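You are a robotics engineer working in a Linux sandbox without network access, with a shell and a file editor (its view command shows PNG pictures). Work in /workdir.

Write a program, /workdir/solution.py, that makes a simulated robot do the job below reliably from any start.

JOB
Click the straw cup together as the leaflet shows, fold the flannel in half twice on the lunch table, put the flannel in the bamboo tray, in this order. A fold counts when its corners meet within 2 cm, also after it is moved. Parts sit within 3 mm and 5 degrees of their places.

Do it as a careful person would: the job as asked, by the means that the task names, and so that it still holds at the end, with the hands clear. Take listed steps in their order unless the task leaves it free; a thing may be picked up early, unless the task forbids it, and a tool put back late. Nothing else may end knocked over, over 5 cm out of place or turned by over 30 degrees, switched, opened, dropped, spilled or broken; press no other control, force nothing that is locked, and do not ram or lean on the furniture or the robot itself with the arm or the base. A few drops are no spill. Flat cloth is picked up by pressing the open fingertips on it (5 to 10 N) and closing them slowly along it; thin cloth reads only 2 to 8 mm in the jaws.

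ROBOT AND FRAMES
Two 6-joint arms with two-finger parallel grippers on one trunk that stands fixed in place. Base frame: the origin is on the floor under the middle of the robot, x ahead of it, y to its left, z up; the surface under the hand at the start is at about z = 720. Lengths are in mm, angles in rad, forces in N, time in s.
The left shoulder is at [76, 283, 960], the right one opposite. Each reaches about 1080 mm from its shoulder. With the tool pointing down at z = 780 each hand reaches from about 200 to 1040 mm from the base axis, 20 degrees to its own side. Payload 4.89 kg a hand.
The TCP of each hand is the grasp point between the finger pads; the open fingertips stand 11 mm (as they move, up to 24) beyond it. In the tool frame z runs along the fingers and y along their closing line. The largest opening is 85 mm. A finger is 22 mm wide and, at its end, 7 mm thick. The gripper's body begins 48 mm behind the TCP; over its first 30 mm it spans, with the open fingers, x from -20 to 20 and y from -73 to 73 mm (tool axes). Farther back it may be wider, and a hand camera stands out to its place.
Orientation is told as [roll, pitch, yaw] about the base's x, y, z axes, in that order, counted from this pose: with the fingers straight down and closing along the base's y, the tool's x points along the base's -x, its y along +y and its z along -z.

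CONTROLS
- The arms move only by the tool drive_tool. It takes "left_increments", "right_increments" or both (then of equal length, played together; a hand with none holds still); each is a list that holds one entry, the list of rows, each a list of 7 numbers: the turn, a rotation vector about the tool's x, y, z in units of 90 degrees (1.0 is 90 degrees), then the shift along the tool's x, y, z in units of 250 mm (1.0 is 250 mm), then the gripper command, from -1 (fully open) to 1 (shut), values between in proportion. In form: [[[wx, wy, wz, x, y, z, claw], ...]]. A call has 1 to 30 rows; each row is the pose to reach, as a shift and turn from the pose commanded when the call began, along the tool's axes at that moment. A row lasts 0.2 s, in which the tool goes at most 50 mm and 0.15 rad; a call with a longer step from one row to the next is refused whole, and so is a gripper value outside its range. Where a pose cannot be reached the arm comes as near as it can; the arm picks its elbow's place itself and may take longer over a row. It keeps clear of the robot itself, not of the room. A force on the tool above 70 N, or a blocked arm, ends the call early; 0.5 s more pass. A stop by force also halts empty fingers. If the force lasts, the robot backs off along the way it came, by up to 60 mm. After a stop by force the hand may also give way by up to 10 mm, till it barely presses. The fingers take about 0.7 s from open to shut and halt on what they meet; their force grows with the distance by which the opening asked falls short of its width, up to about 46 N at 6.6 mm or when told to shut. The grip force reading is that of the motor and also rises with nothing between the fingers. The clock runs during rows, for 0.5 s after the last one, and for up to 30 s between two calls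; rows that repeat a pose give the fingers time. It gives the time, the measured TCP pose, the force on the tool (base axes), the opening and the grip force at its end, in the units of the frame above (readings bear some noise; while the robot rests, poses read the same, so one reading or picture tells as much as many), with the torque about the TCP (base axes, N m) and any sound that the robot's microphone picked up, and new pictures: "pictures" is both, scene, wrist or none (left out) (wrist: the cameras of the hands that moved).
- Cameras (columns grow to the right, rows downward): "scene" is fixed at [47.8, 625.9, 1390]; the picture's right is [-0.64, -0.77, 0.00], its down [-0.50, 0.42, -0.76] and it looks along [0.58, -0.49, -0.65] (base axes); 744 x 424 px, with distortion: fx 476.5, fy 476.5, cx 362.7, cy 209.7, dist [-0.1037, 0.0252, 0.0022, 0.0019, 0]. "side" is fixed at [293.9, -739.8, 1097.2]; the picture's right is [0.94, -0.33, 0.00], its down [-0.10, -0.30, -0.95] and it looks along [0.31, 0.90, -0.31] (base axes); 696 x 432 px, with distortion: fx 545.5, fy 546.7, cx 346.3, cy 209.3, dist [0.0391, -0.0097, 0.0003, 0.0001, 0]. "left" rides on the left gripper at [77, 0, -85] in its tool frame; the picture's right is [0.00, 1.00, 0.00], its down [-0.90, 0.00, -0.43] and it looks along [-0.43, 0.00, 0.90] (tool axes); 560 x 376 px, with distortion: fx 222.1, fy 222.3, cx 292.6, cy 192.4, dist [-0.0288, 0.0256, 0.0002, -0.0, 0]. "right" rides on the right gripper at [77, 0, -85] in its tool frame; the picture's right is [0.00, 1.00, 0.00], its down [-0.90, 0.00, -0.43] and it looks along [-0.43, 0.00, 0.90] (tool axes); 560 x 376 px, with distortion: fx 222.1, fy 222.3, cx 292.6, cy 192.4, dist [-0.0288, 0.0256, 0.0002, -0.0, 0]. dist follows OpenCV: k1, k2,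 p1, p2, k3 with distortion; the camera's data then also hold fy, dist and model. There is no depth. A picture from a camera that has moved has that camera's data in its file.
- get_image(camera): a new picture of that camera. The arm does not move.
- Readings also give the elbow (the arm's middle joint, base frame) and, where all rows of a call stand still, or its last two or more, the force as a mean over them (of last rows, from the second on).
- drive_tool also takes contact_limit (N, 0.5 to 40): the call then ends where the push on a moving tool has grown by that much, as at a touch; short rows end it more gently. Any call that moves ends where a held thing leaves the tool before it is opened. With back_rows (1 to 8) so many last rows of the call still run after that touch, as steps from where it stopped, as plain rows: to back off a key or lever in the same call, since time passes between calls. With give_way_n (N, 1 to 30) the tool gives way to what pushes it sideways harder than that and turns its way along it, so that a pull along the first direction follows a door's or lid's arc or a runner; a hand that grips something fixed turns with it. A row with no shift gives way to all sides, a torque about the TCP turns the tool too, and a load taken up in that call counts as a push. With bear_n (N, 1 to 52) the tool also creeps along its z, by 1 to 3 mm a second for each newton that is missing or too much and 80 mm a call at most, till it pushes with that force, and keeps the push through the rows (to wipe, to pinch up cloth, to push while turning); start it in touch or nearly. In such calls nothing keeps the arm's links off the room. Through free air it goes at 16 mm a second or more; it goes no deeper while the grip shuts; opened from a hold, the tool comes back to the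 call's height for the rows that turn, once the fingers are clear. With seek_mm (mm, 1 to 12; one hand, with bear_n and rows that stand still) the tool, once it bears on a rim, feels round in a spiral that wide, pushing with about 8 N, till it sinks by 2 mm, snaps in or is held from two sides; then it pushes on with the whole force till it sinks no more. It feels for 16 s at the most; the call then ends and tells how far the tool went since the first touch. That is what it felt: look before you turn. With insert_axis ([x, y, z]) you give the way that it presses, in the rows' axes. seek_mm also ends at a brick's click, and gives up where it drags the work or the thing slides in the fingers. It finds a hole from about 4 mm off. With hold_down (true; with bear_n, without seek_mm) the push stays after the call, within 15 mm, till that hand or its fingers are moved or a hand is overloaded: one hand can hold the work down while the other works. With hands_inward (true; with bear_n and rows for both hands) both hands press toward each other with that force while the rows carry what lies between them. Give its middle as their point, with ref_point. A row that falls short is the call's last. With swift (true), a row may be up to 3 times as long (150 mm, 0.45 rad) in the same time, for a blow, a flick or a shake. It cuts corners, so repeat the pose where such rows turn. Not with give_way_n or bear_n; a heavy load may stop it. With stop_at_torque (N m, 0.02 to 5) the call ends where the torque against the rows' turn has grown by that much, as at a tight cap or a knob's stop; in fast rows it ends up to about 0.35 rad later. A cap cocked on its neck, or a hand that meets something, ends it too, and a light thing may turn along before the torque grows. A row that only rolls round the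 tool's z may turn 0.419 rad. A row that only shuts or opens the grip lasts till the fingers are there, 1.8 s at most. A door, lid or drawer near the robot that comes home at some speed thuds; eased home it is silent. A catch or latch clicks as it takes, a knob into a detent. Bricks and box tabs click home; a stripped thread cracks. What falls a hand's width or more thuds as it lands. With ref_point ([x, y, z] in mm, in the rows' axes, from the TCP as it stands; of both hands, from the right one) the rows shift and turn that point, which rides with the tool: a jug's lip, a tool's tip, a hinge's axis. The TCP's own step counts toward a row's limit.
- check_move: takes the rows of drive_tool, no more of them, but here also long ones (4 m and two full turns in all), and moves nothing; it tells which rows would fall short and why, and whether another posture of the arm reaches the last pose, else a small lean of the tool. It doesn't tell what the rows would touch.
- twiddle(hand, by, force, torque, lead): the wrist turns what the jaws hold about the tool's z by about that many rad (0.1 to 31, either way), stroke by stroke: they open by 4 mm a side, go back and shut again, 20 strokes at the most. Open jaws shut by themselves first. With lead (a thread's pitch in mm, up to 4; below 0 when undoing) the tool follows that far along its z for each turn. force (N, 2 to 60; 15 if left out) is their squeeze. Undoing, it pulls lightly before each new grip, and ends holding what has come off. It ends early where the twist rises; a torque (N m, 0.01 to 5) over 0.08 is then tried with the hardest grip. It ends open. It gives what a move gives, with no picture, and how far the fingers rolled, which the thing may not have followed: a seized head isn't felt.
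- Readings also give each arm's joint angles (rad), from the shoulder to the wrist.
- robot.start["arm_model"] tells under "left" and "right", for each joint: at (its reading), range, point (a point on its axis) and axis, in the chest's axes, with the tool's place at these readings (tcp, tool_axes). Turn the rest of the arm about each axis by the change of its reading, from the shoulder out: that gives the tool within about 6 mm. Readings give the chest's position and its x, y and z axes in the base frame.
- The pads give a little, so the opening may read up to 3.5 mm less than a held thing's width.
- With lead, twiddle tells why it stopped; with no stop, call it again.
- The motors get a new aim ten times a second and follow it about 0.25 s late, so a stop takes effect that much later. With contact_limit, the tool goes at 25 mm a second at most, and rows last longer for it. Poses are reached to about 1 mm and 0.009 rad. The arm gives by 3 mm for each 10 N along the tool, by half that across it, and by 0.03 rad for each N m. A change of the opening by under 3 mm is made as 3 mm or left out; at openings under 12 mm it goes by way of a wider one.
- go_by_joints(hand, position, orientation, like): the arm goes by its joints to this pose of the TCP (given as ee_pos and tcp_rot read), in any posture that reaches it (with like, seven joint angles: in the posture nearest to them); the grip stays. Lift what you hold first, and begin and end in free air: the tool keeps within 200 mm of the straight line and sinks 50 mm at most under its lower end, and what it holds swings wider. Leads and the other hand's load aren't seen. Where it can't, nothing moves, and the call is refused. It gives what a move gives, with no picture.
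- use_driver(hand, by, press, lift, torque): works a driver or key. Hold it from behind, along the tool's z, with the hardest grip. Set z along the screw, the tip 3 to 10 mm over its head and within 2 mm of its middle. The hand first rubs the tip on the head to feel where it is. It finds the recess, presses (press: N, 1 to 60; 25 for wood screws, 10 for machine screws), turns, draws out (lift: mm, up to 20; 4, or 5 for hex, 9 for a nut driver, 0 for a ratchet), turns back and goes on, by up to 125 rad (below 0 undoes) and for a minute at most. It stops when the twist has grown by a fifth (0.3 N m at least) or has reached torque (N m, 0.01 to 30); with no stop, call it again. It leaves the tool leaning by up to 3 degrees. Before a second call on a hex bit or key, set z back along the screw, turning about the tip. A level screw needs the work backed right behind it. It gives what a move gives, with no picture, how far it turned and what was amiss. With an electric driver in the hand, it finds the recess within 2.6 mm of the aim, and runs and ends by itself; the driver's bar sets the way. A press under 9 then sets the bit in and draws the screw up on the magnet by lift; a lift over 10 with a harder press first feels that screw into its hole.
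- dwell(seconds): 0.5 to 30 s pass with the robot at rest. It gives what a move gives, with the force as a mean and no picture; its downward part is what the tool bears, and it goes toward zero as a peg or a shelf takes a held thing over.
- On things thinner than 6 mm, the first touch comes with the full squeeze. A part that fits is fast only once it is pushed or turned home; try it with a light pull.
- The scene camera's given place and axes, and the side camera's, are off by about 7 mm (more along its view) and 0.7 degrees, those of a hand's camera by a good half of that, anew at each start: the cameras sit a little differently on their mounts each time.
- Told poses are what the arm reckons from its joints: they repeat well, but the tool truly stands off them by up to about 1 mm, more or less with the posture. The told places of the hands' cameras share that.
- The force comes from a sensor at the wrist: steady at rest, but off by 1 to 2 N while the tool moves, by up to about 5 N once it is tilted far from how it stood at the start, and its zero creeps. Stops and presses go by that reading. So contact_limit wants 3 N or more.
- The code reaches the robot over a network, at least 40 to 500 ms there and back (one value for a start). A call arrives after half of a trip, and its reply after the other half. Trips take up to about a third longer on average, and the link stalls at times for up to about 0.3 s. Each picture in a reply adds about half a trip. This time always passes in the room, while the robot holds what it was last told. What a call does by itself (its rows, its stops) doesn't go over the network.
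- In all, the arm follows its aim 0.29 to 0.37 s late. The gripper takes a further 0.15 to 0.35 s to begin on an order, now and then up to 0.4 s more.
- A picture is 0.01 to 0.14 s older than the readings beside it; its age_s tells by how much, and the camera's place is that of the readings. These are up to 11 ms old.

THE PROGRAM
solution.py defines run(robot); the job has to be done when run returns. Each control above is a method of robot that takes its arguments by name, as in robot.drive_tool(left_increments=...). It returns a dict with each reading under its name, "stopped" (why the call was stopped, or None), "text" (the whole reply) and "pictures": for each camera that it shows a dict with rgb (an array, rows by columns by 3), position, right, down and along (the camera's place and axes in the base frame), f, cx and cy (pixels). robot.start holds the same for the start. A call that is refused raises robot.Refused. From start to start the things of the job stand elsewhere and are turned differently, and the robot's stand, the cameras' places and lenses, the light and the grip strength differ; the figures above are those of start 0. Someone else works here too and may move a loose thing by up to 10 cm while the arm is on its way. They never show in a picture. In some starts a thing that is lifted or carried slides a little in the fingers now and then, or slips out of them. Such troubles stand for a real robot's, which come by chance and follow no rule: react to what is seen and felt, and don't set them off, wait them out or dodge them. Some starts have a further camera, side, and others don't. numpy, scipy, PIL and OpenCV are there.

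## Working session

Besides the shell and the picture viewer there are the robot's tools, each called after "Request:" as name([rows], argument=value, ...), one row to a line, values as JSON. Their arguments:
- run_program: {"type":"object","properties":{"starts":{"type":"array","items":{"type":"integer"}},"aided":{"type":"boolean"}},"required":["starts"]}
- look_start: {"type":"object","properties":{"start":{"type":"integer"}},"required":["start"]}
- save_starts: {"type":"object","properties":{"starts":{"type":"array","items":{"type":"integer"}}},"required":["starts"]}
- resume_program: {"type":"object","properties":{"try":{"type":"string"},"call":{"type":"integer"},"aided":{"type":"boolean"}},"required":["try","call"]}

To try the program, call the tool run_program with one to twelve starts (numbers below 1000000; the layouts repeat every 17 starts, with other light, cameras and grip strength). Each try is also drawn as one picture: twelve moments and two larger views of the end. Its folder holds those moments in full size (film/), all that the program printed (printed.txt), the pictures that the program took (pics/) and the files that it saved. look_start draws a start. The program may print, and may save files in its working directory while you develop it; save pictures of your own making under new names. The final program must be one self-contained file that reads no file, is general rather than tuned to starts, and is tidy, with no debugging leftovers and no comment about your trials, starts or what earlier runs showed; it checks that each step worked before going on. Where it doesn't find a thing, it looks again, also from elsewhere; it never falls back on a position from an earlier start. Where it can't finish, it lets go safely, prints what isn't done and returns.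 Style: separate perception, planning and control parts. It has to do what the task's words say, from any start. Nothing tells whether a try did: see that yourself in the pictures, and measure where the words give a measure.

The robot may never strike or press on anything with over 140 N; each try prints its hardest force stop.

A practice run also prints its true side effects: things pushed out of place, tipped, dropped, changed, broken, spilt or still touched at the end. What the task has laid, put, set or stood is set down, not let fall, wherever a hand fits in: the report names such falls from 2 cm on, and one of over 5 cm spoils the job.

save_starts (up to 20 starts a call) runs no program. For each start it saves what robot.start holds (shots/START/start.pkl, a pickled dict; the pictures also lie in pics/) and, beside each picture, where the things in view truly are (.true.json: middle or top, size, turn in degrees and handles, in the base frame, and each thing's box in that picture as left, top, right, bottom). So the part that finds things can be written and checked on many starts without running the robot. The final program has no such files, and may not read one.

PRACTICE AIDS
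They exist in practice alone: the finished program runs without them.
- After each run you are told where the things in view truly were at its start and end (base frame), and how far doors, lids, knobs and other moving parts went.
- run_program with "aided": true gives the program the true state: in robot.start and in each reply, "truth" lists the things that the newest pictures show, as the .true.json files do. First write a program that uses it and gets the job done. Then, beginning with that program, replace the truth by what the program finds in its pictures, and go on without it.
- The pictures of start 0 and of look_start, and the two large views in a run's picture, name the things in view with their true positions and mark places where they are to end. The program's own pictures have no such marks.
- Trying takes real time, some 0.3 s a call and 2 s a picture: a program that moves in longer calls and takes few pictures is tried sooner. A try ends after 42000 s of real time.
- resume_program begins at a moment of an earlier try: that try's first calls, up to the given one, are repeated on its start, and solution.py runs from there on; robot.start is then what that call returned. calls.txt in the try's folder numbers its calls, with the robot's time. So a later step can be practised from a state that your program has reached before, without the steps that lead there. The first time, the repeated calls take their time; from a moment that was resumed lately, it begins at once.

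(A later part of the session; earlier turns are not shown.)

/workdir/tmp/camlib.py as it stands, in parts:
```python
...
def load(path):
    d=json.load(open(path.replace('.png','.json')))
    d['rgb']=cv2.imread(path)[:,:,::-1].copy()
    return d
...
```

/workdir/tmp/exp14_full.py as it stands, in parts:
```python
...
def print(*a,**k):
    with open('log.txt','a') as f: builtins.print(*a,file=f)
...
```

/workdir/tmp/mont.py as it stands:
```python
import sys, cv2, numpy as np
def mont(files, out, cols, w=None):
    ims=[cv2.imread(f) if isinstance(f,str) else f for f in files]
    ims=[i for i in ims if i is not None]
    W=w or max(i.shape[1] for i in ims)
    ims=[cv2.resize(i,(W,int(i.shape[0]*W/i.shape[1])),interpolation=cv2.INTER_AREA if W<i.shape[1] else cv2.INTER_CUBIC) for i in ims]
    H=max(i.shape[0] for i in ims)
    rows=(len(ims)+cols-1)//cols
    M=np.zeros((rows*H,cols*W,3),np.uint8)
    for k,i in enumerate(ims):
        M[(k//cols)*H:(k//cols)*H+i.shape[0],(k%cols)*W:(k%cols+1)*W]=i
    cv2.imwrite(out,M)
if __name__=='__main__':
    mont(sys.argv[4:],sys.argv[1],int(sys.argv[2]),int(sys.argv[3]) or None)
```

```bash
cd /workdir && grep -n "AGREE\|^!!\|heard\|HELD\|look_closely  \|EDGE" runs/016_start10/log.txt | sed 's/mid \[[^]]*\] ax \[[^]]*\]//' | cut -c1-150; grep -n "AGREE\|^!!\|heard\|HELD\|look_closely  \|EDGE\|REAL" runs/016_start4/log.txt | sed 's/mid \[[^]]*\] ax \[[^]]*\]//' | cut -c1-150
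```

```text
18:   EDGE 447.0 -403.0 board Rect([686.4, -287.3, 8.0] 0.0) [695.0, -295.0, 742.0] mount [-0.83, -0.24, -2.41, -0.4, -0.15, -0.05] table 720.0
32:<< look_closely  holder  ERR [-0.3, -0.0, 0.0] tilt 0/0
36:   AGREE 0.81 holder  ERR [-1.8, 0.2, 0.0] tilt 0/0
41:!! move_holder: a move was stopped: stopped in row 11 (right hand): the held thing left the tool; the commanded pose is now the measured one
61:<< look_closely  holder  ERR [-0.6, 0.4, 0.0] tilt 0/0
65:   AGREE 0.69 holder  ERR [0.6, -0.5, 0.0] tilt 0/0
76:<< look_closely  holder  ERR [-0.6, 0.2, 0.0] tilt 0/0
85:<< look_closely  liner  ERR [-0.4, -1.3, -7.4] tilt 11/12
89:   AGREE 0.98 liner  ERR [-2.5, -1.8, -7.4] tilt 11/12
96:   AGREE 0.86 holder  ERR [1.9, 0.1, 0.0] tilt 0/0
100:   HELD liner  ERR [1.1, -0.4, -7.7] tilt 1/1
108:!! lower_into_cup: the liner met nothing where the cup should be
111:!! add: the liner met nothing where the cup should be
124:<< look_closely  liner  ERR [0.3, -1.2, -7.6] tilt 11/11
128:   AGREE 0.99 liner  ERR [-1.7, -1.8, -7.6] tilt 11/11
135:   AGREE 0.86 holder  ERR [2.2, -0.1, 0.0] tilt 0/0
139:   HELD liner  ERR [2.3, -0.1, -7.8] tilt 1/0
164:<< look_closely  band  ERR [1.1, -0.3, -8.0] tilt 0/0
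166:!! reach_for: a move was stopped: stopped in row 4 (right hand): the force on the tool passed its limit at 72 N (the readings are from after the s
167:!! pick_up: a move was stopped: stopped in row 4 (right hand): the force on the tool passed its limit at 72 N (the readings are from after the sto
168:!! add: a move was stopped: stopped in row 4 (right hand): the force on the tool passed its limit at 72 N (the readings are from after the stop); 
180:<< look_closely  band  ERR [1.1, -0.6, -8.0] tilt 0/0
184:   AGREE 0.82 band  ERR [1.8, -0.0, -8.0] tilt 0/0
191:   AGREE 0.86 liner  ERR [2.3, -1.3, 0.0] tilt 0/0
195:   HELD band  ERR [0.4, -1.1, -7.4] tilt 0/0
223:<< look_closely  lid  ERR [-0.7, -1.4, -8.0] tilt 0/0
231:<< look_closely  lid  ERR [-0.7, -1.3, -8.0] tilt 0/0
239:<< look_closely  lid  ERR [-0.6, -1.4, -8.0] tilt 0/0
243:!! reach_for: the lid does not stay where it is seen
244:!! pick_up: the lid does not stay where it is seen
245:!! add: the lid does not stay where it is seen
257:<< look_closely  lid  ERR [-0.8, -1.4, -8.0] tilt 0/0
265:<< look_closely  lid  ERR [-0.6, -1.4, -8.0] tilt 0/0
273:<< look_closely  lid  ERR [-0.5, -1.4, -8.0] tilt 0/0
277:!! reach_for: the lid does not stay where it is seen
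278:!! pick_up: the lid does not stay where it is seen
279:!! add: the lid does not stay where it is seen
291:<< look_closely  lid  ERR [-1.4, -1.5, -8.0] tilt 0/0
295:   AGREE 0.97 lid  ERR [-1.4, -1.6, -8.0] tilt 0/0
302:   AGREE 0.87 liner  ERR [2.4, -0.3, 0.0] tilt 0/0
306:   HELD lid  ERR [1.5, -0.1, -7.9] tilt 2/0
314:   373.7 r n5 [549.3, -464.1, 114.4] > [550.0, -463.9, 125.3] y0 l1 F[-5.4, -0.8, 25.7] g20.9/47.7  heard: snap
326:<< look_closely  straw  ERR [1.8, -2.2, -8.0] tilt 0/3
330:   AGREE 0.53 straw  ERR [1.7, -2.8, -8.0] tilt 0/3
336:   398.5 r n13 [627.9, -464.3, 261.0] > [638.9, -457.0, 261.7] y-0 l1 F[0.1, -0.2, 0.9] g0.0/38.0 wrist stopped in row 10 (right hand): the held t
337:!! sight_cup: a move was stopped: stopped in row 10 (right hand): the held thing left the tool; the commanded pose is now the measured one
338:!! bring_over_cup: a move was stopped: stopped in row 10 (right hand): the held thing left the tool; the commanded pose is now the measured one
340:!! add: a move was stopped: stopped in row 10 (right hand): the held thing left the tool; the commanded pose is now the measured one
349:   AGREE 0.42 lid  ERR [-0.4, 0.9, 0.0] tilt 0/0
366:<< look_closely  straw  ERR [-13.5, -9.1, 2.7] tilt 83/88
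368:!! reach_for: a move was stopped: stopped in row 14 (right hand): the force on the tool passed its limit at 102 N (the readings are from after the
369:!! pick_up: a move was stopped: stopped in row 14 (right hand): the force on the tool passed its limit at 102 N (the readings are from after the s
370:!! add: a move was stopped: stopped in row 14 (right hand): the force on the tool passed its limit at 102 N (the readings are from after the stop)
379:   AGREE 0.20 lid  ERR [3.2, -3.4, 0.0] tilt 0/0
392:!! search_widely: the holder is nowhere to be seen
393:!! sight_cup: the holder is nowhere to be seen
394:!! add: the holder is nowhere to be seen
401:   AGREE 0.38 lid  ERR [5.2, -5.5, 0.0] tilt 0/0
410:<< look_closely  straw  ERR [-0.3, -0.4, -2.1] tilt 95/88
412:!! reach_for: a move was stopped: stopped in row 12 (right hand): the force on the tool passed its limit at 114 N (the readings are from after the
413:!! pick_up: a move was stopped: stopped in row 12 (right hand): the force on the tool passed its limit at 114 N (the readings are from after the s
414:!! add: a move was stopped: stopped in row 12 (right hand): the force on the tool passed its limit at 114 N (the readings are from after the stop)
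419:!! assemble: a move was stopped: stopped in row 12 (right hand): the force on the tool passed its limit at 114 N (the readings are from after the 
18:   EDGE 445.0 -405.0 board Rect([691.8, -345.7, 8.0] 0.0) [695.0, -345.0, 742.0] mount [0.59, -0.83, -0.94, -0.16, 0.02, 0.0] table 720.0
32:<< look_closely  holder  ERR [-1.9, -0.3, 0.0] tilt 0/0
36:   AGREE 0.91 holder  ERR [-2.2, -0.3, 0.0] tilt 0/0
48:<< look_closely  holder  ERR [-0.5, -0.5, 0.0] tilt 0/0
54:   AGREE 0.94 holder  ERR [-0.7, -0.6, 0.0] tilt 0/0
66:<< look_closely  liner  ERR [-0.3, -0.3, 0.0] tilt 0/0
70:   AGREE 0.56 liner  ERR [-0.3, 0.0, 0.0] tilt 0/0
77:   AGREE 0.91 holder  ERR [-0.3, -1.2, 0.0] tilt 0/0
81:   HELD liner  ERR [0.1, -0.4, -0.4] tilt 0/0
105:<< look_closely  band  ERR [8.5, 2.4, 0.0] tilt 0/0
109:   AGREE 0.23 band  ERR [7.6, 1.2, 0.0] tilt 0/0
115:<< look_closely  band  ERR [-0.6, -0.5, 0.0] tilt 0/0
119:   AGREE 0.89 band  ERR [0.1, -0.2, 0.0] tilt 0/0
126:   AGREE 1.00 liner  ERR [-1.0, -0.3, 0.0] tilt 0/0
130:   HELD band  ERR [-0.0, -0.4, -0.7] tilt 0/0
157:<< look_closely  lid  ERR [-0.8, -0.2, 0.0] tilt 0/0
161:   AGREE 0.54 lid  ERR [-0.2, -0.2, 0.0] tilt 0/0
168:   AGREE 0.98 liner  ERR [-0.7, -0.7, 0.0] tilt 0/0
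172:   HELD lid  ERR [0.6, 0.1, -0.8] tilt 1/0
179:   211.0 r n6 [543.5, -523.4, 119.2] > [543.5, -523.4, 128.5] y-15 l1 F[-0.3, 0.6, 0.2] g22.0/45.9 9 stopped in row 6 (right hand): the force on t
194:<< look_closely  straw  ERR [-1.2, -2.2, 0.0] tilt 0/2
198:   AGREE 0.30 straw  ERR [-1.3, -2.4, 0.0] tilt 0/2
205:   AGREE 0.32 lid  ERR [-1.3, -0.5, 0.0] tilt 0/0
209:   HELD straw  ERR [-1.0, -1.2, -0.5] tilt 0/2
238:<< look_closely  mouthpiece  ERR [-0.4, -0.1, -1.4] tilt 104/102
242:   AGREE 0.87 mouthpiece  ERR [-0.2, -0.3, -1.4] tilt 104/102
250:   HELD mouthpiece  ERR [-0.2, 0.2, 0.5] tilt 1/3
267:   HELD mouthpiece  ERR [-0.2, -0.5, -0.2] tilt 0/1
285:   357.2 r n7 [542.7, -524.5, 178.7] > [543.2, -523.8, 185.6] y-87 l0 F[-0.5, 0.3, 0.6] g0.0/36.8 6 stopped in row 7 (right hand): the force on th
292:   AGREE 0.78 lid  ERR [-0.9, -1.2, 0.0] tilt 0/0
304:<< look_closely  cover  ERR [-0.3, -0.5, 0.0] tilt 0/0
308:   AGREE 0.77 cover  ERR [-0.6, 0.6, 0.0] tilt 0/0
315:   AGREE 0.41 lid  ERR [-0.9, -1.0, 0.0] tilt 0/0
319:   HELD cover  ERR [0.9, -0.0, -2.0] tilt 0/0
331:   411.8 r n4 [544.1, -523.6, 159.3] > [544.6, -523.3, 164.8] y-15 l1 F[-0.8, -0.7, 15.4] g28.5/45.5  heard: snap
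339:   AGREE 0.97 cover  ERR [0.4, 0.0, 0.0] tilt 0/0
349:REAL 1536
```

```bash
cd /workdir && cat > tmp/t7.py <<'E'
from plib import *
d='runs/016_start0/pics/'
ims=[cv2.resize(cv2.imread(d+n+'_right.png')[130:290,230:350],None,fx=1.6,fy=1.6) for n in ('112','118','131','138','150','156')]
cv2.imwrite('tmp/o.png',np.hstack(ims))
E
python3 tmp/t7.py; sed -n '330,337p;350,368p' runs/016_start10/log.txt | grep -v "^>>" | cut -c1-185; sed -n '176,184p;209,222p;243,290p' runs/016_start4/log.txt | grep -v "^>>\|^<< sight\|SEEN" | cut -c1-125
```

```text
   AGREE 0.53 straw mid [748.7, -390.8, 62.0] ax [0.0, 0.0, 1.0] ERR [1.7, -2.8, -8.0] tilt 0/3
<< reach_for  (straw mid [748.8, -390.2, 62.0] ax [0.0, 0.0, 1.0] ERR [1.8, -2.2, -8.0] tilt 0/3, Way([748.8, -390.2, 125.0] yaw 0 lean 0))
   395.5 r n2 [748.8, -390.2, 125.0] > [749.4, -389.9, 126.0] y-0 l0 F[-0.5, 0.3, 0.8] g15.9/48.1  
<< pick_up  (straw mid [0.9, 0.0, 64.0] ax [-0.005, -0.0, -1.0], Way([748.8, -390.2, 125.0] yaw 0 lean 0))
   398.5 r n13 [627.9, -464.3, 261.0] > [638.9, -457.0, 261.7] y-0 l1 F[0.1, -0.2, 0.9] g0.0/38.0 wrist stopped in row 10 (right hand): the held thing left the tool; the commanded heard
!! sight_cup: a move was stopped: stopped in row 10 (right hand): the held thing left the tool; the commanded pose is now the measured one
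<< sight_cup  .
   SEEN lid mid [547.6, -463.1, 103.0] ax [0.0, 0.0, 1.0] ERR [-0.4, 0.9, 0.0] tilt 0/0
   410.2 r n12 [600.0, -210.0, 335.0] > [599.7, -210.0, 334.5] y-0 l0 F[-0.9, -0.9, 0.1] g85.3/0.0 wrist  
<< search straw None
   413.7 r n8 [600.0, -210.0, 335.0] > [599.9, -209.9, 335.2] y-0 l25 F[-1.2, -0.6, -0.5] g85.3/0.0 wrist  
<< search straw None
   417.4 r n11 [520.0, -480.0, 335.0] > [519.7, -480.2, 335.0] y0 l15 F[-1.0, 0.2, -0.1] g85.3/0.1 wrist  
<< search straw straw mid [642.3, -466.5, 11.0] ax [0.858, 0.506, -0.089] ERR [-19.7, -10.5, 5.0] tilt 95/88
<< search_widely  straw mid [642.3, -466.5, 11.0] ax [0.858, 0.506, -0.089] ERR [-19.7, -10.5, 5.0] tilt 95/88
   421.6 r n10 [708.6, -427.3, 145.0] > [708.2, -427.5, 145.2] y31 l0 F[-0.4, -0.6, 1.1] g60.3/0.0 wrist  
   423.6 r n4 [642.3, -466.5, 145.0] > [641.9, -466.6, 145.2] y31 l0 F[-0.3, -0.3, 0.5] g60.3/0.1 wrist  
<< search straw straw mid [647.2, -465.8, 9.8] ax [-0.85, -0.516, 0.107] ERR [-14.8, -9.8, 3.8] tilt 84/88
<< look_closely  straw mid [648.5, -465.1, 8.7] ax [-0.848, -0.516, 0.122] ERR [-13.5, -9.1, 2.7] tilt 83/88
   429.1 r n14 [592.5, -499.1, 41.7] > [597.4, -503.2, 88.0] y30 l33 F[0.9, -1.7, 5.8] g34.5/0.1 stopped in row 14 (right hand): the force on the tool passed its limit at 1 
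!! reach_for: a move was stopped: stopped in row 14 (right hand): the force on the tool passed its limit at 102 N (the readings are from after the stop); the commanded pose is now the m
   206.3 r n2 [543.6, -523.2, 141.2] > [543.7, -523.6, 141.3] y-15 l1 F[-0.7, 0.0, 0.1] g22.0/46.0  
   207.6 r n2 [543.0, -523.0, 141.2] > [542.7, -522.9, 141.3] y-15 l1 F[-0.8, -0.4, 0.8] g22.0/45.7  
   209.0 r n2 [543.5, -523.4, 141.2] > [543.6, -522.8, 140.9] y-15 l1 F[-0.3, 0.0, 1.1] g22.0/45.6  
   211.0 r n6 [543.5, -523.4, 119.2] > [543.5, -523.4, 128.5] y-15 l1 F[-0.3, 0.6, 0.2] g22.0/45.9 9 stopped in row 6 (right 
<< lower_into_cup  True
   213.0 r n2 [543.5, -523.4, 128.5] > [543.8, -523.6, 128.9] y-15 l1 F[-0.4, 0.3, 0.5] g48.6/0.0  
   214.5 r n3 [543.2, -523.2, 156.0] > [543.2, -523.4, 156.8] y-15 l1 F[-0.6, 0.0, 0.3] g48.6/0.1  
   HELD straw mid [617.0, -544.2, 197.5] ax [0.001, -0.006, 1.0] ERR [-1.0, -1.2, -0.5] tilt 0/2
   242.1 r n5 [542.8, -524.5, 259.4] > [542.5, -525.3, 260.4] y-15 l0 F[-0.1, 0.1, 0.0] g15.6/45.5  
   243.6 r n3 [542.8, -524.5, 246.4] > [542.5, -525.2, 247.0] y-15 l0 F[-0.8, 0.3, 0.3] g15.6/46.6 5  
   244.9 r n2 [543.3, -524.5, 246.4] > [543.1, -525.1, 247.1] y-15 l0 F[-0.8, 0.1, 0.7] g15.6/45.7  
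   246.5 r n29 [543.3, -524.5, 133.4] > [543.2, -525.1, 242.9] y-15 l0 F[-0.1, 0.2, 2.2] g15.6/45.6 9 stopped in row 4 (right
   257.3 r n3 [543.2, -525.1, 242.9] > [542.9, -526.4, 162.6] y-15 l0 F[-0.4, 0.9, 0.6] g15.6/46.1 12 4 [0.001999998666666933
   258.4 r n1 [542.9, -526.4, 162.8] > [542.9, -526.4, 162.6] y-15 l0 F[-0.2, 0.8, 0.8] g15.6/45.9  
   260.9 r n8 [542.9, -526.4, 133.4] > [542.9, -527.1, 143.9] y-15 l0 F[0.1, 1.4, 1.9] g15.6/45.8 9 stopped in row 8 (right h
<< lower_into_cup  True
   262.6 r n4 [542.9, -527.1, 136.8] > [543.8, -525.9, 143.4] y-15 l0 F[0.7, 3.3, 15.2] g15.6/46.4  
   264.3 r n4 [542.9, -527.1, 129.1] > [544.3, -526.2, 141.0] y-15 l0 F[-0.6, 5.5, 30.1] g15.6/45.6  
<< reach_for  (mouthpiece mid [585.6, -273.1, 6.6] ax [0.916, -0.319, -0.244] ERR [-0.4, -0.1, -1.4] tilt 104/102, Way([591.4
   290.9 r n2 [591.4, -275.2, 28.4] > [592.0, -276.0, 28.4] y-19 l22 F[1.8, 0.3, 0.7] g14.8/46.0  
<< pick_up  (mouthpiece mid [-1.7, 0.0, 22.8] ax [-0.991, -0.0, -0.134], Way([591.4, -275.2, 28.4] yaw -19 lean 22))
   293.4 r n8 [591.4, -275.2, 213.5] > [591.2, -275.9, 213.3] y-19 l22 F[1.5, 0.3, -0.5] g14.8/45.7  
   298.8 r n20 [536.8, -546.6, 227.4] > [537.2, -547.5, 227.3] y75 l82 F[0.5, -3.5, 3.2] g14.8/45.8 wrist  
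<< bring_over_cup  mouthpiece mid [-2.0, 0.1, 21.4] ax [-0.99, 0.0, -0.141]
   HELD mouthpiece mid [542.8, -526.8, 226.5] ax [-0.0, -0.009, 1.0] ERR [-0.2, 0.2, 0.5] tilt 1/3
   300.8 r n4 [537.3, -545.2, 173.0] > [537.7, -545.8, 172.4] y75 l82 F[-0.1, -3.1, 3.3] g14.8/46.0  
   302.3 r n3 [537.3, -545.2, 160.0] > [537.8, -546.1, 159.5] y75 l82 F[-0.2, -3.2, 3.3] g14.8/45.6 5  
   303.6 r n2 [536.8, -544.4, 160.0] > [537.6, -544.9, 159.7] y75 l82 F[0.3, -2.8, 3.2] g14.8/45.5  
   305.0 r n2 [536.6, -544.8, 160.0] > [537.6, -544.9, 159.7] y75 l82 F[0.2, -2.7, 3.4] g14.8/45.5  
   306.3 r n2 [536.4, -545.1, 160.0] > [537.9, -546.0, 159.5] y75 l82 F[0.3, -3.0, 3.2] g14.8/45.7  
   307.8 r n6 [536.4, -545.1, 137.0] > [537.1, -545.7, 157.2] y75 l82 F[-0.3, -2.9, 5.1] g14.8/46.2 9 stopped in row 3 (right
   324.5 r n3 [537.1, -545.7, 157.2] > [540.2, -546.8, 150.7] y75 l85 F[-0.4, -3.1, 5.4] g14.8/45.9 12 4 [0.9903832431533017,
   325.6 r n1 [540.2, -546.8, 152.3] > [540.4, -546.9, 151.5] y75 l85 F[-0.1, -3.3, 2.8] g14.8/45.5  
<< lower_into_cup  False
   326.9 r n2 [540.4, -546.9, 176.5] > [540.4, -546.7, 177.4] y75 l85 F[0.4, -3.2, 3.2] g14.8/46.1  
   328.3 r n2 [540.4, -546.9, 213.5] > [540.0, -546.5, 214.4] y75 l85 F[0.2, -3.3, 3.2] g14.8/46.0  
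   330.6 r n3 [537.3, -545.2, 227.0] > [537.2, -545.4, 226.8] y75 l82 F[0.2, -3.1, 2.7] g14.8/45.7 wrist  
<< bring_over_cup  mouthpiece mid [-2.0, 0.1, 21.5] ax [-0.99, 0.0, -0.142]
   HELD mouthpiece mid [542.8, -524.5, 225.8] ax [-0.003, -0.004, 1.0] ERR [-0.2, -0.5, -0.2] tilt 0/1
   332.5 r n4 [537.2, -545.4, 173.1] > [537.2, -545.4, 173.7] y75 l82 F[-0.2, -3.4, 3.9] g14.8/45.9  
   334.1 r n3 [537.2, -545.4, 160.1] > [537.2, -545.3, 160.0] y75 l82 F[0.3, -3.7, 3.7] g14.8/45.7 5  
   335.8 r n6 [537.2, -545.4, 137.1] > [537.4, -545.8, 151.0] y75 l82 F[0.6, -3.5, 3.3] g14.8/46.1 9 stopped in row 5 (right 
<< lower_into_cup  True
   337.2 r n2 [537.4, -545.8, 150.0] > [537.6, -545.6, 150.2] y75 l82 F[0.5, -3.1, 3.2] g14.8/45.5  
   338.5 r n2 [537.4, -545.8, 148.4] > [537.4, -545.6, 149.2] y75 l82 F[0.6, -3.1, 6.4] g14.8/46.1  
   339.9 r n2 [537.4, -545.8, 146.9] > [537.4, -545.6, 148.9] y75 l82 F[0.7, -3.6, 10.9] g14.8/45.3  
   341.2 r n2 [537.4, -545.8, 146.0] > [537.4, -545.5, 148.2] y75 l83 F[0.8, -3.6, 13.0] g14.8/46.0  
   342.6 r n2 [537.4, -545.8, 145.5] > [537.3, -545.5, 148.2] y75 l83 F[0.3, -3.5, 13.7] g14.8/45.9  
   343.7 r n1 [537.4, -545.8, 148.8] > [537.2, -545.5, 149.3] y75 l82 F[0.8, -3.5, 3.6] g14.8/45.8  
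   345.4 r n2 [537.4, -545.8, 148.8] > [537.2, -545.5, 149.4] y75 l82 F[0.5, -3.3, 3.8] g37.6/0.0  
   347.6 r n6 [529.1, -576.8, 233.3] > [529.4, -576.4, 233.9] y75 l82 F[0.1, -3.1, 2.5] g37.6/0.1  
   353.3 r n24 [542.2, -526.7, 244.7] > [542.3, -526.4, 245.3] y-80 l3 F[0.1, 0.4, 0.1] g0.0/36.6  
   354.9 r n3 [542.7, -524.5, 206.7] > [542.8, -523.6, 206.9] y-87 l0 F[-1.4, 0.4, 0.8] g0.0/37.1  
   357.2 r n7 [542.7, -524.5, 178.7] > [543.2, -523.8, 185.6] y-87 l0 F[-0.5, 0.3, 0.6] g0.0/36.8 6 stopped in row 7 (right h
   358.4 r n1 [543.2, -523.8, 225.6] > [542.2, -523.9, 225.5] y-87 l0 F[-0.1, 0.7, 0.4] g0.0/36.8  
   360.3 r n1 [543.2, -523.8, 225.6] > [542.6, -524.0, 226.0] y-87 l0 F[-0.2, 1.0, 0.0] g85.1/0.0  
```

View /workdir/tmp/o.png

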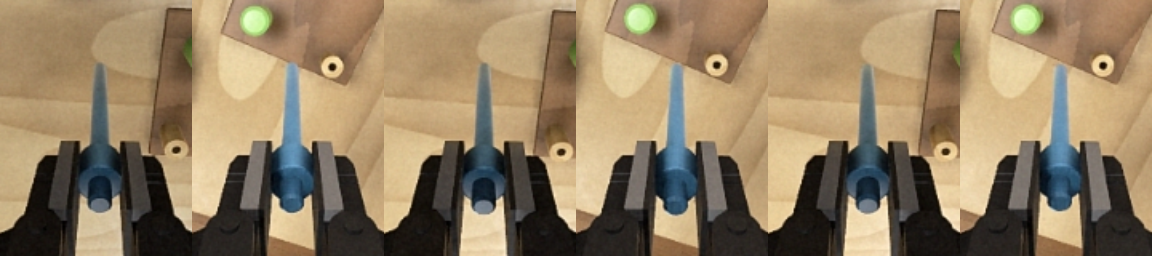

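```bash
cd /workdir && grep -l "left the tool" runs/*/log.txt runs/*/printed.txt runs/*/calls.txt 2>/dev/null | tr '\n' ' '; echo; ls runs | wc -l; grep -h "left the tool" runs/00[0-9]*/log.txt runs/01[0-5]*/log.txt 2>/dev/null| cut -c1-110 | head -20; sed -n '39,44p;402,412p' runs/016_start10/log.txt | grep -v "^>>" | cut -c1-175; head -3 runs/016_start10/calls.txt | cut -c1-200
```

```text
runs/005_start111/log.txt runs/005_start128/log.txt runs/005_start26/log.txt runs/005_start43/log.txt runs/005_start77/log.txt runs/005_start9/log.txt runs/005_start94/log.txt runs/006_start12/log.txt runs/006_start15/log.txt runs/008_start1/log.txt runs/008_start11/log.txt runs/008_start2/log.txt runs/008_start3/log.txt runs/008_start4/log.txt runs/009_start0/log.txt runs/009_start11/log.txt runs/009_start5/log.txt runs/009_start7/log.txt runs/010_start11/log.txt runs/010_start13/log.txt runs/010_start4/log.txt runs/011_start10/log.txt runs/011_start11/log.txt runs/011_start13/log.txt runs/011_start4/log.txt runs/012_start0/log.txt runs/012_start10/log.txt runs/012_start11/log.txt runs/012_start13/log.txt runs/012_start3/log.txt runs/012_start4/log.txt runs/012_start6/log.txt runs/012_start8/log.txt runs/013_start0/log.txt runs/013_start11/log.txt runs/013_start13/log.txt runs/013_start4/log.txt runs/013_start6/log.txt runs/013_start7/log.txt runs/014_start13/log.txt runs/014_start5/log.txt runs/014_start6/log.txt runs/014_start9/log.txt runs/016_start0/log.txt runs/016_start10/log.txt runs/003_start0/printed.txt runs/004_start1/printed.txt runs/016_start0/printed.txt 
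115
lift r [804.0, 75.2, 790.0] > [803.9, 75.1, 788.6] [0.0, -0.003, 1.674] F [-0.1, 0.2, 0.3] g 0.0 35.9 row 3 (r
lift l [612.5, 146.5, 790.0] > [612.4, 146.6, 782.5] [0.0, 0.004, -0.103] F [-0.1, 0.2, -0.1] g 0.0 33.1 row 3
close l [609.7, 127.0, 758.3] > [610.0, 127.1, 761.8] [0.005, -0.002, -0.103] F [0.8, -0.1, 1.4] g 0.0 35.9 ro
lift l [504.3, 114.9, 790.0] > [503.5, 115.2, 778.7] [0.002, 0.005, 0.819] F [0.5, -0.8, -0.4] g 0.0 26.2 row 
lift r [516.8, -158.8, 790.0] > [516.5, -158.9, 778.9] [-0.002, -0.005, -0.721] F [0.1, 0.1, 0.5] g 1.9 45.1 r
lift r [807.5, 75.0, 790.0] > [807.3, 74.9, 788.2] [0.002, 0.002, 1.672] F [-0.2, 0.0, -0.4] g 0.0 31.1 row 3 
lift l [612.4, 146.1, 790.0] > [612.3, 145.7, 784.9] [0.002, -0.003, -0.1] F [0.6, -0.6, -0.1] g 0.0 31.5 row 
lift r [807.5, 74.7, 790.0] > [807.0, 74.5, 788.7] [0.002, 0.0, 1.67] F [-0.3, 0.2, -0.3] g 0.0 30.3 row 3 (ri
lay l [460.0, 146.6, 753.0] > [761.3, 146.7, 1006.8] [0.003, -0.002, -1.754] F [0.2, 0.6, 0.0] g 4.5 38.5 row 
lay r [460.0, -137.8, 753.0] > [761.0, -138.3, 1005.4] [0.0, 0.005, 1.754] F [0.0, 0.2, -0.6] g 0.0 31.2 row 8
fold l [735.7, 141.2, 758.0] > [595.1, 118.8, 860.7] [0.004, 0.002, 1.65] F [-0.5, -0.2, 0.6] g 0.0 35.8 row 9
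fold r [776.1, -123.8, 758.0] > [641.4, -148.3, 860.2] [0.0, -0.004, -1.381] F [-0.6, -0.3, -0.4] g 2.3 43.7 r
lift l [472.6, 135.3, 790.0] > [472.5, 135.5, 787.0] [0.001, 0.009, 0.803] F [0.0, -0.6, -0.5] g 0.0 31.3 row 
lift r [501.8, -149.3, 790.0] > [501.5, -149.7, 786.3] [0.004, -0.004, -0.703] F [-0.2, 0.2, -0.3] g 3.7 38.3 
close l [455.7, 112.2, 746.4] > [456.8, 111.7, 748.1] [-0.005, -0.005, 0.803] F [-0.5, -1.3, 1.4] g 0.0 20.1 r
lay l [460.0, 146.4, 753.0] > [763.3, 146.9, 1010.4] [0.0, 0.002, -1.749] F [0.1, -0.1, -0.4] g 4.1 40.9 row 8
lay r [460.0, -137.5, 753.0] > [764.5, -138.5, 1012.0] [-0.007, 0.0, 1.74] F [0.4, -0.3, 0.7] g 0.0 32.0 row 8
 r [495.0, -220.0, 770.5] > [499.3, -34.2, 792.8] [-0.003, -0.007, 1.571] F [0.2, 1.4, 1.0] g 23.3 2.2 row 13 
 r [709.0, -54.0, 770.0] > [708.8, -53.4, 770.2] [-0.001, 0.002, -0.068] F [0.2, -0.1, -0.1] g 52.8 11.5 row 1
 r [495.0, -270.0, 770.5] > [621.5, -25.6, 793.1] [0.001, 0.0, -1.314] F [0.0, 0.3, -0.3] g 0.0 33.3 row 3 (ri
   51.1 r n3 [751.7, -77.0, 46.3] > [752.2, -76.6, 47.3] y175 l0 F[-0.4, -0.2, 4.2] g55.1/7.5  
   54.1 r n30 [547.0, -462.3, 68.3] > [546.8, -76.7, 68.3] y150 l0 F[-0.5, -0.2, 0.2] g56.8/1.0 stopped in row 11 (right hand): the held thing left the tool; the commanded 
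!! move_holder: a move was stopped: stopped in row 11 (right hand): the held thing left the tool; the commanded pose is now the measured one
   55.8 r n11 [546.8, -76.7, 28.0] > [547.5, -75.7, 65.0] y150 l0 F[-0.9, -0.3, 1.3] g56.3/0.2 5 stopped in row 4 (right hand): the force on the tool changed by as much as  
<< sight_cup  .
   SEEN lid mid [546.2, -462.5, 103.0] ax [0.0, 0.0, 1.0] ERR [5.2, -5.5, 0.0] tilt 0/0
   466.7 r n15 [582.7, -505.1, 159.0] > [582.8, -504.8, 158.8] y-149 l0 F[-0.1, -1.3, 0.7] g60.3/0.1 wrist  
   468.8 r n4 [648.5, -465.1, 159.0] > [648.9, -464.5, 159.0] y-149 l0 F[-1.0, -0.9, 0.6] g60.3/0.1 wrist  
<< search straw straw mid [661.9, -456.4, 7.6] ax [-0.846, -0.517, -0.134] ERR [-0.1, -0.4, 1.6] tilt 98/88
<< look_closely  straw mid [661.7, -456.4, 3.9] ax [-0.85, -0.521, -0.082] ERR [-0.3, -0.4, -2.1] tilt 95/88
   473.6 r n12 [607.0, -493.5, 43.2] > [610.8, -496.0, 78.8] y-139 l21 F[0.7, -1.9, 1.5] g27.3/0.0 stopped in row 12 (right hand): the force on the tool passed its limit at 1 
!! reach_for: a move was stopped: stopped in row 12 (right hand): the force on the tool passed its limit at 114 N (the readings are from after the stop); the commanded pose is
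1 1.9 s drive_tool
2 4.0 s drive_tool
3 6.9 s drive_tool
```

```bash
cd /workdir && ls runs/016_start10/pics | grep png | tail -22 | tr '\n' ' '; f=$(ls runs/016_start10/pics/*.png | tail -13 | sed -n '1p;2p;12p;13p'); python3 tmp/mont.py tmp/o.png 2 500 $f
```

```text
172_right.png 175_right.png 177_right.png 188_right.png 190_right.png 193_right.png 195_right.png 199_right.png 201_right.png 202_right.png 203_right.png 204_right.png 205_right.png 211_right.png 212_right.png 213_right.png 214_right.png 215_right.png 217_right.png 219_right.png 220_right.png 221_right.png 
```

View /workdir/tmp/o.png

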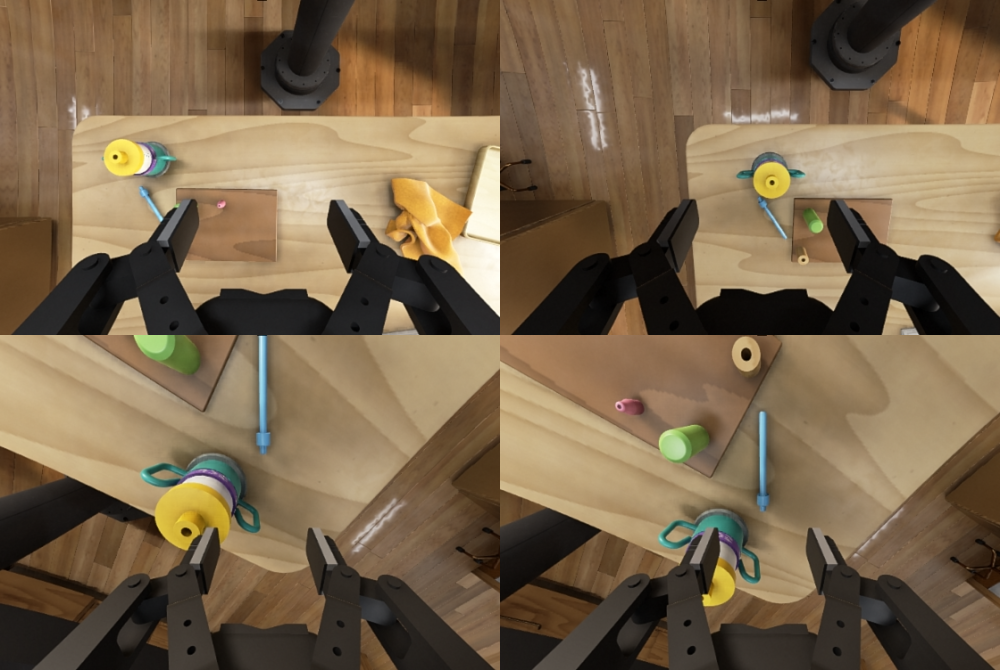

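```bash
cd /workdir && sed -n '98,116p' runs/016_start4/log.txt | grep -v "^>>" | cut -c1-150; python3 - <<'E'
import json,glob
for f in sorted(glob.glob('/workdir/runs/016_start4/pics/*.json'))[:1]: print(f, json.load(open(f)).keys())
E
python3 -c "
import json
for t in json.load(open('/workdir/shots/0/pics/000_scene.true.json')):
    print(t['name'], {k:v for k,v in t.items() if k in ('centre','top','size')})" 2>&1 | head -20; ls shots/0 shots/0/pics
```

```text
   126.4 r n14 [810.8, -383.6, 89.0] > [810.8, -384.2, 89.9] y-15 l0 F[-0.2, 0.6, 0.7] g85.1/0.1 wrist  
   128.3 r n4 [736.5, -363.7, 89.0] > [736.2, -364.3, 89.5] y-15 l0 F[-0.5, 0.1, 0.2] g85.1/0.1 wrist  
<< search band band mid [736.5, -363.6, 15.4] ax [-0.002, 0.013, 1.0] ERR [8.5, 2.4, 0.4] tilt 1/0
<< look_closely  band mid [736.5, -363.6, 15.0] ax [0.0, 0.0, 1.0] ERR [8.5, 2.4, 0.0] tilt 0/0
   131.4 r n4 [736.5, -363.6, 44.9] > [736.8, -364.3, 45.7] y-15 l0 F[0.0, 0.0, 0.2] g85.1/0.0  
   133.2 r n4 [736.5, -363.6, 27.9] > [736.6, -364.4, 28.0] y-15 l0 F[0.1, 0.7, 0.2] g85.1/0.0 6  
   134.8 r n3 [736.5, -363.6, 27.9] > [736.5, -364.4, 28.1] y-15 l0 F[0.0, 0.5, 0.3] g85.1/0.1 wrist  
   AGREE 0.23 band mid [735.6, -364.8, 15.0] ax [0.0, 0.0, 1.0] ERR [7.6, 1.2, 0.0] tilt 0/0
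   136.6 r n3 [736.5, -363.6, 89.0] > [736.4, -364.3, 89.3] y-15 l0 F[-0.8, 0.0, 0.3] g85.1/0.1  
   139.7 r n6 [810.9, -383.6, 89.0] > [810.6, -384.1, 89.6] y-15 l0 F[-0.3, 0.3, 0.0] g85.1/0.1 wrist  
   141.6 r n4 [736.5, -363.6, 89.0] > [736.7, -363.8, 89.3] y-15 l0 F[0.1, 0.3, 0.3] g85.1/0.1 wrist  
<< search band band mid [727.4, -366.4, 15.3] ax [0.001, -0.004, 1.0] ERR [-0.6, -0.4, 0.3] tilt 0/0
<< look_closely  band mid [727.4, -366.5, 15.0] ax [0.0, 0.0, 1.0] ERR [-0.6, -0.5, 0.0] tilt 0/0
   144.8 r n4 [727.4, -366.5, 44.9] > [727.4, -367.2, 45.6] y-15 l0 F[-0.5, 0.4, 0.8] g85.1/0.2  
/workdir/runs/016_start4/pics/000_left.json dict_keys(['position', 'right', 'down', 'along', 'f', 'cx', 'cy', 'fy', 'dist', 'model', 'age_s'])
Traceback (most recent call last):
  File "<string>", line 4, in <module>
    print(t['name'], {k:v for k,v in t.items() if k in ('centre','top','size')})
          ~^^^^^^^^
TypeError: string indices must be integers, not 'str'
shots/0:
pics
start.pkl

shots/0/pics:
000_left.json
000_left.png
000_left.true.json
000_right.json
000_right.png
000_right.true.json
000_scene.json
000_scene.png
000_scene.true.json
000_side.json
000_side.png
000_side.true.json
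```

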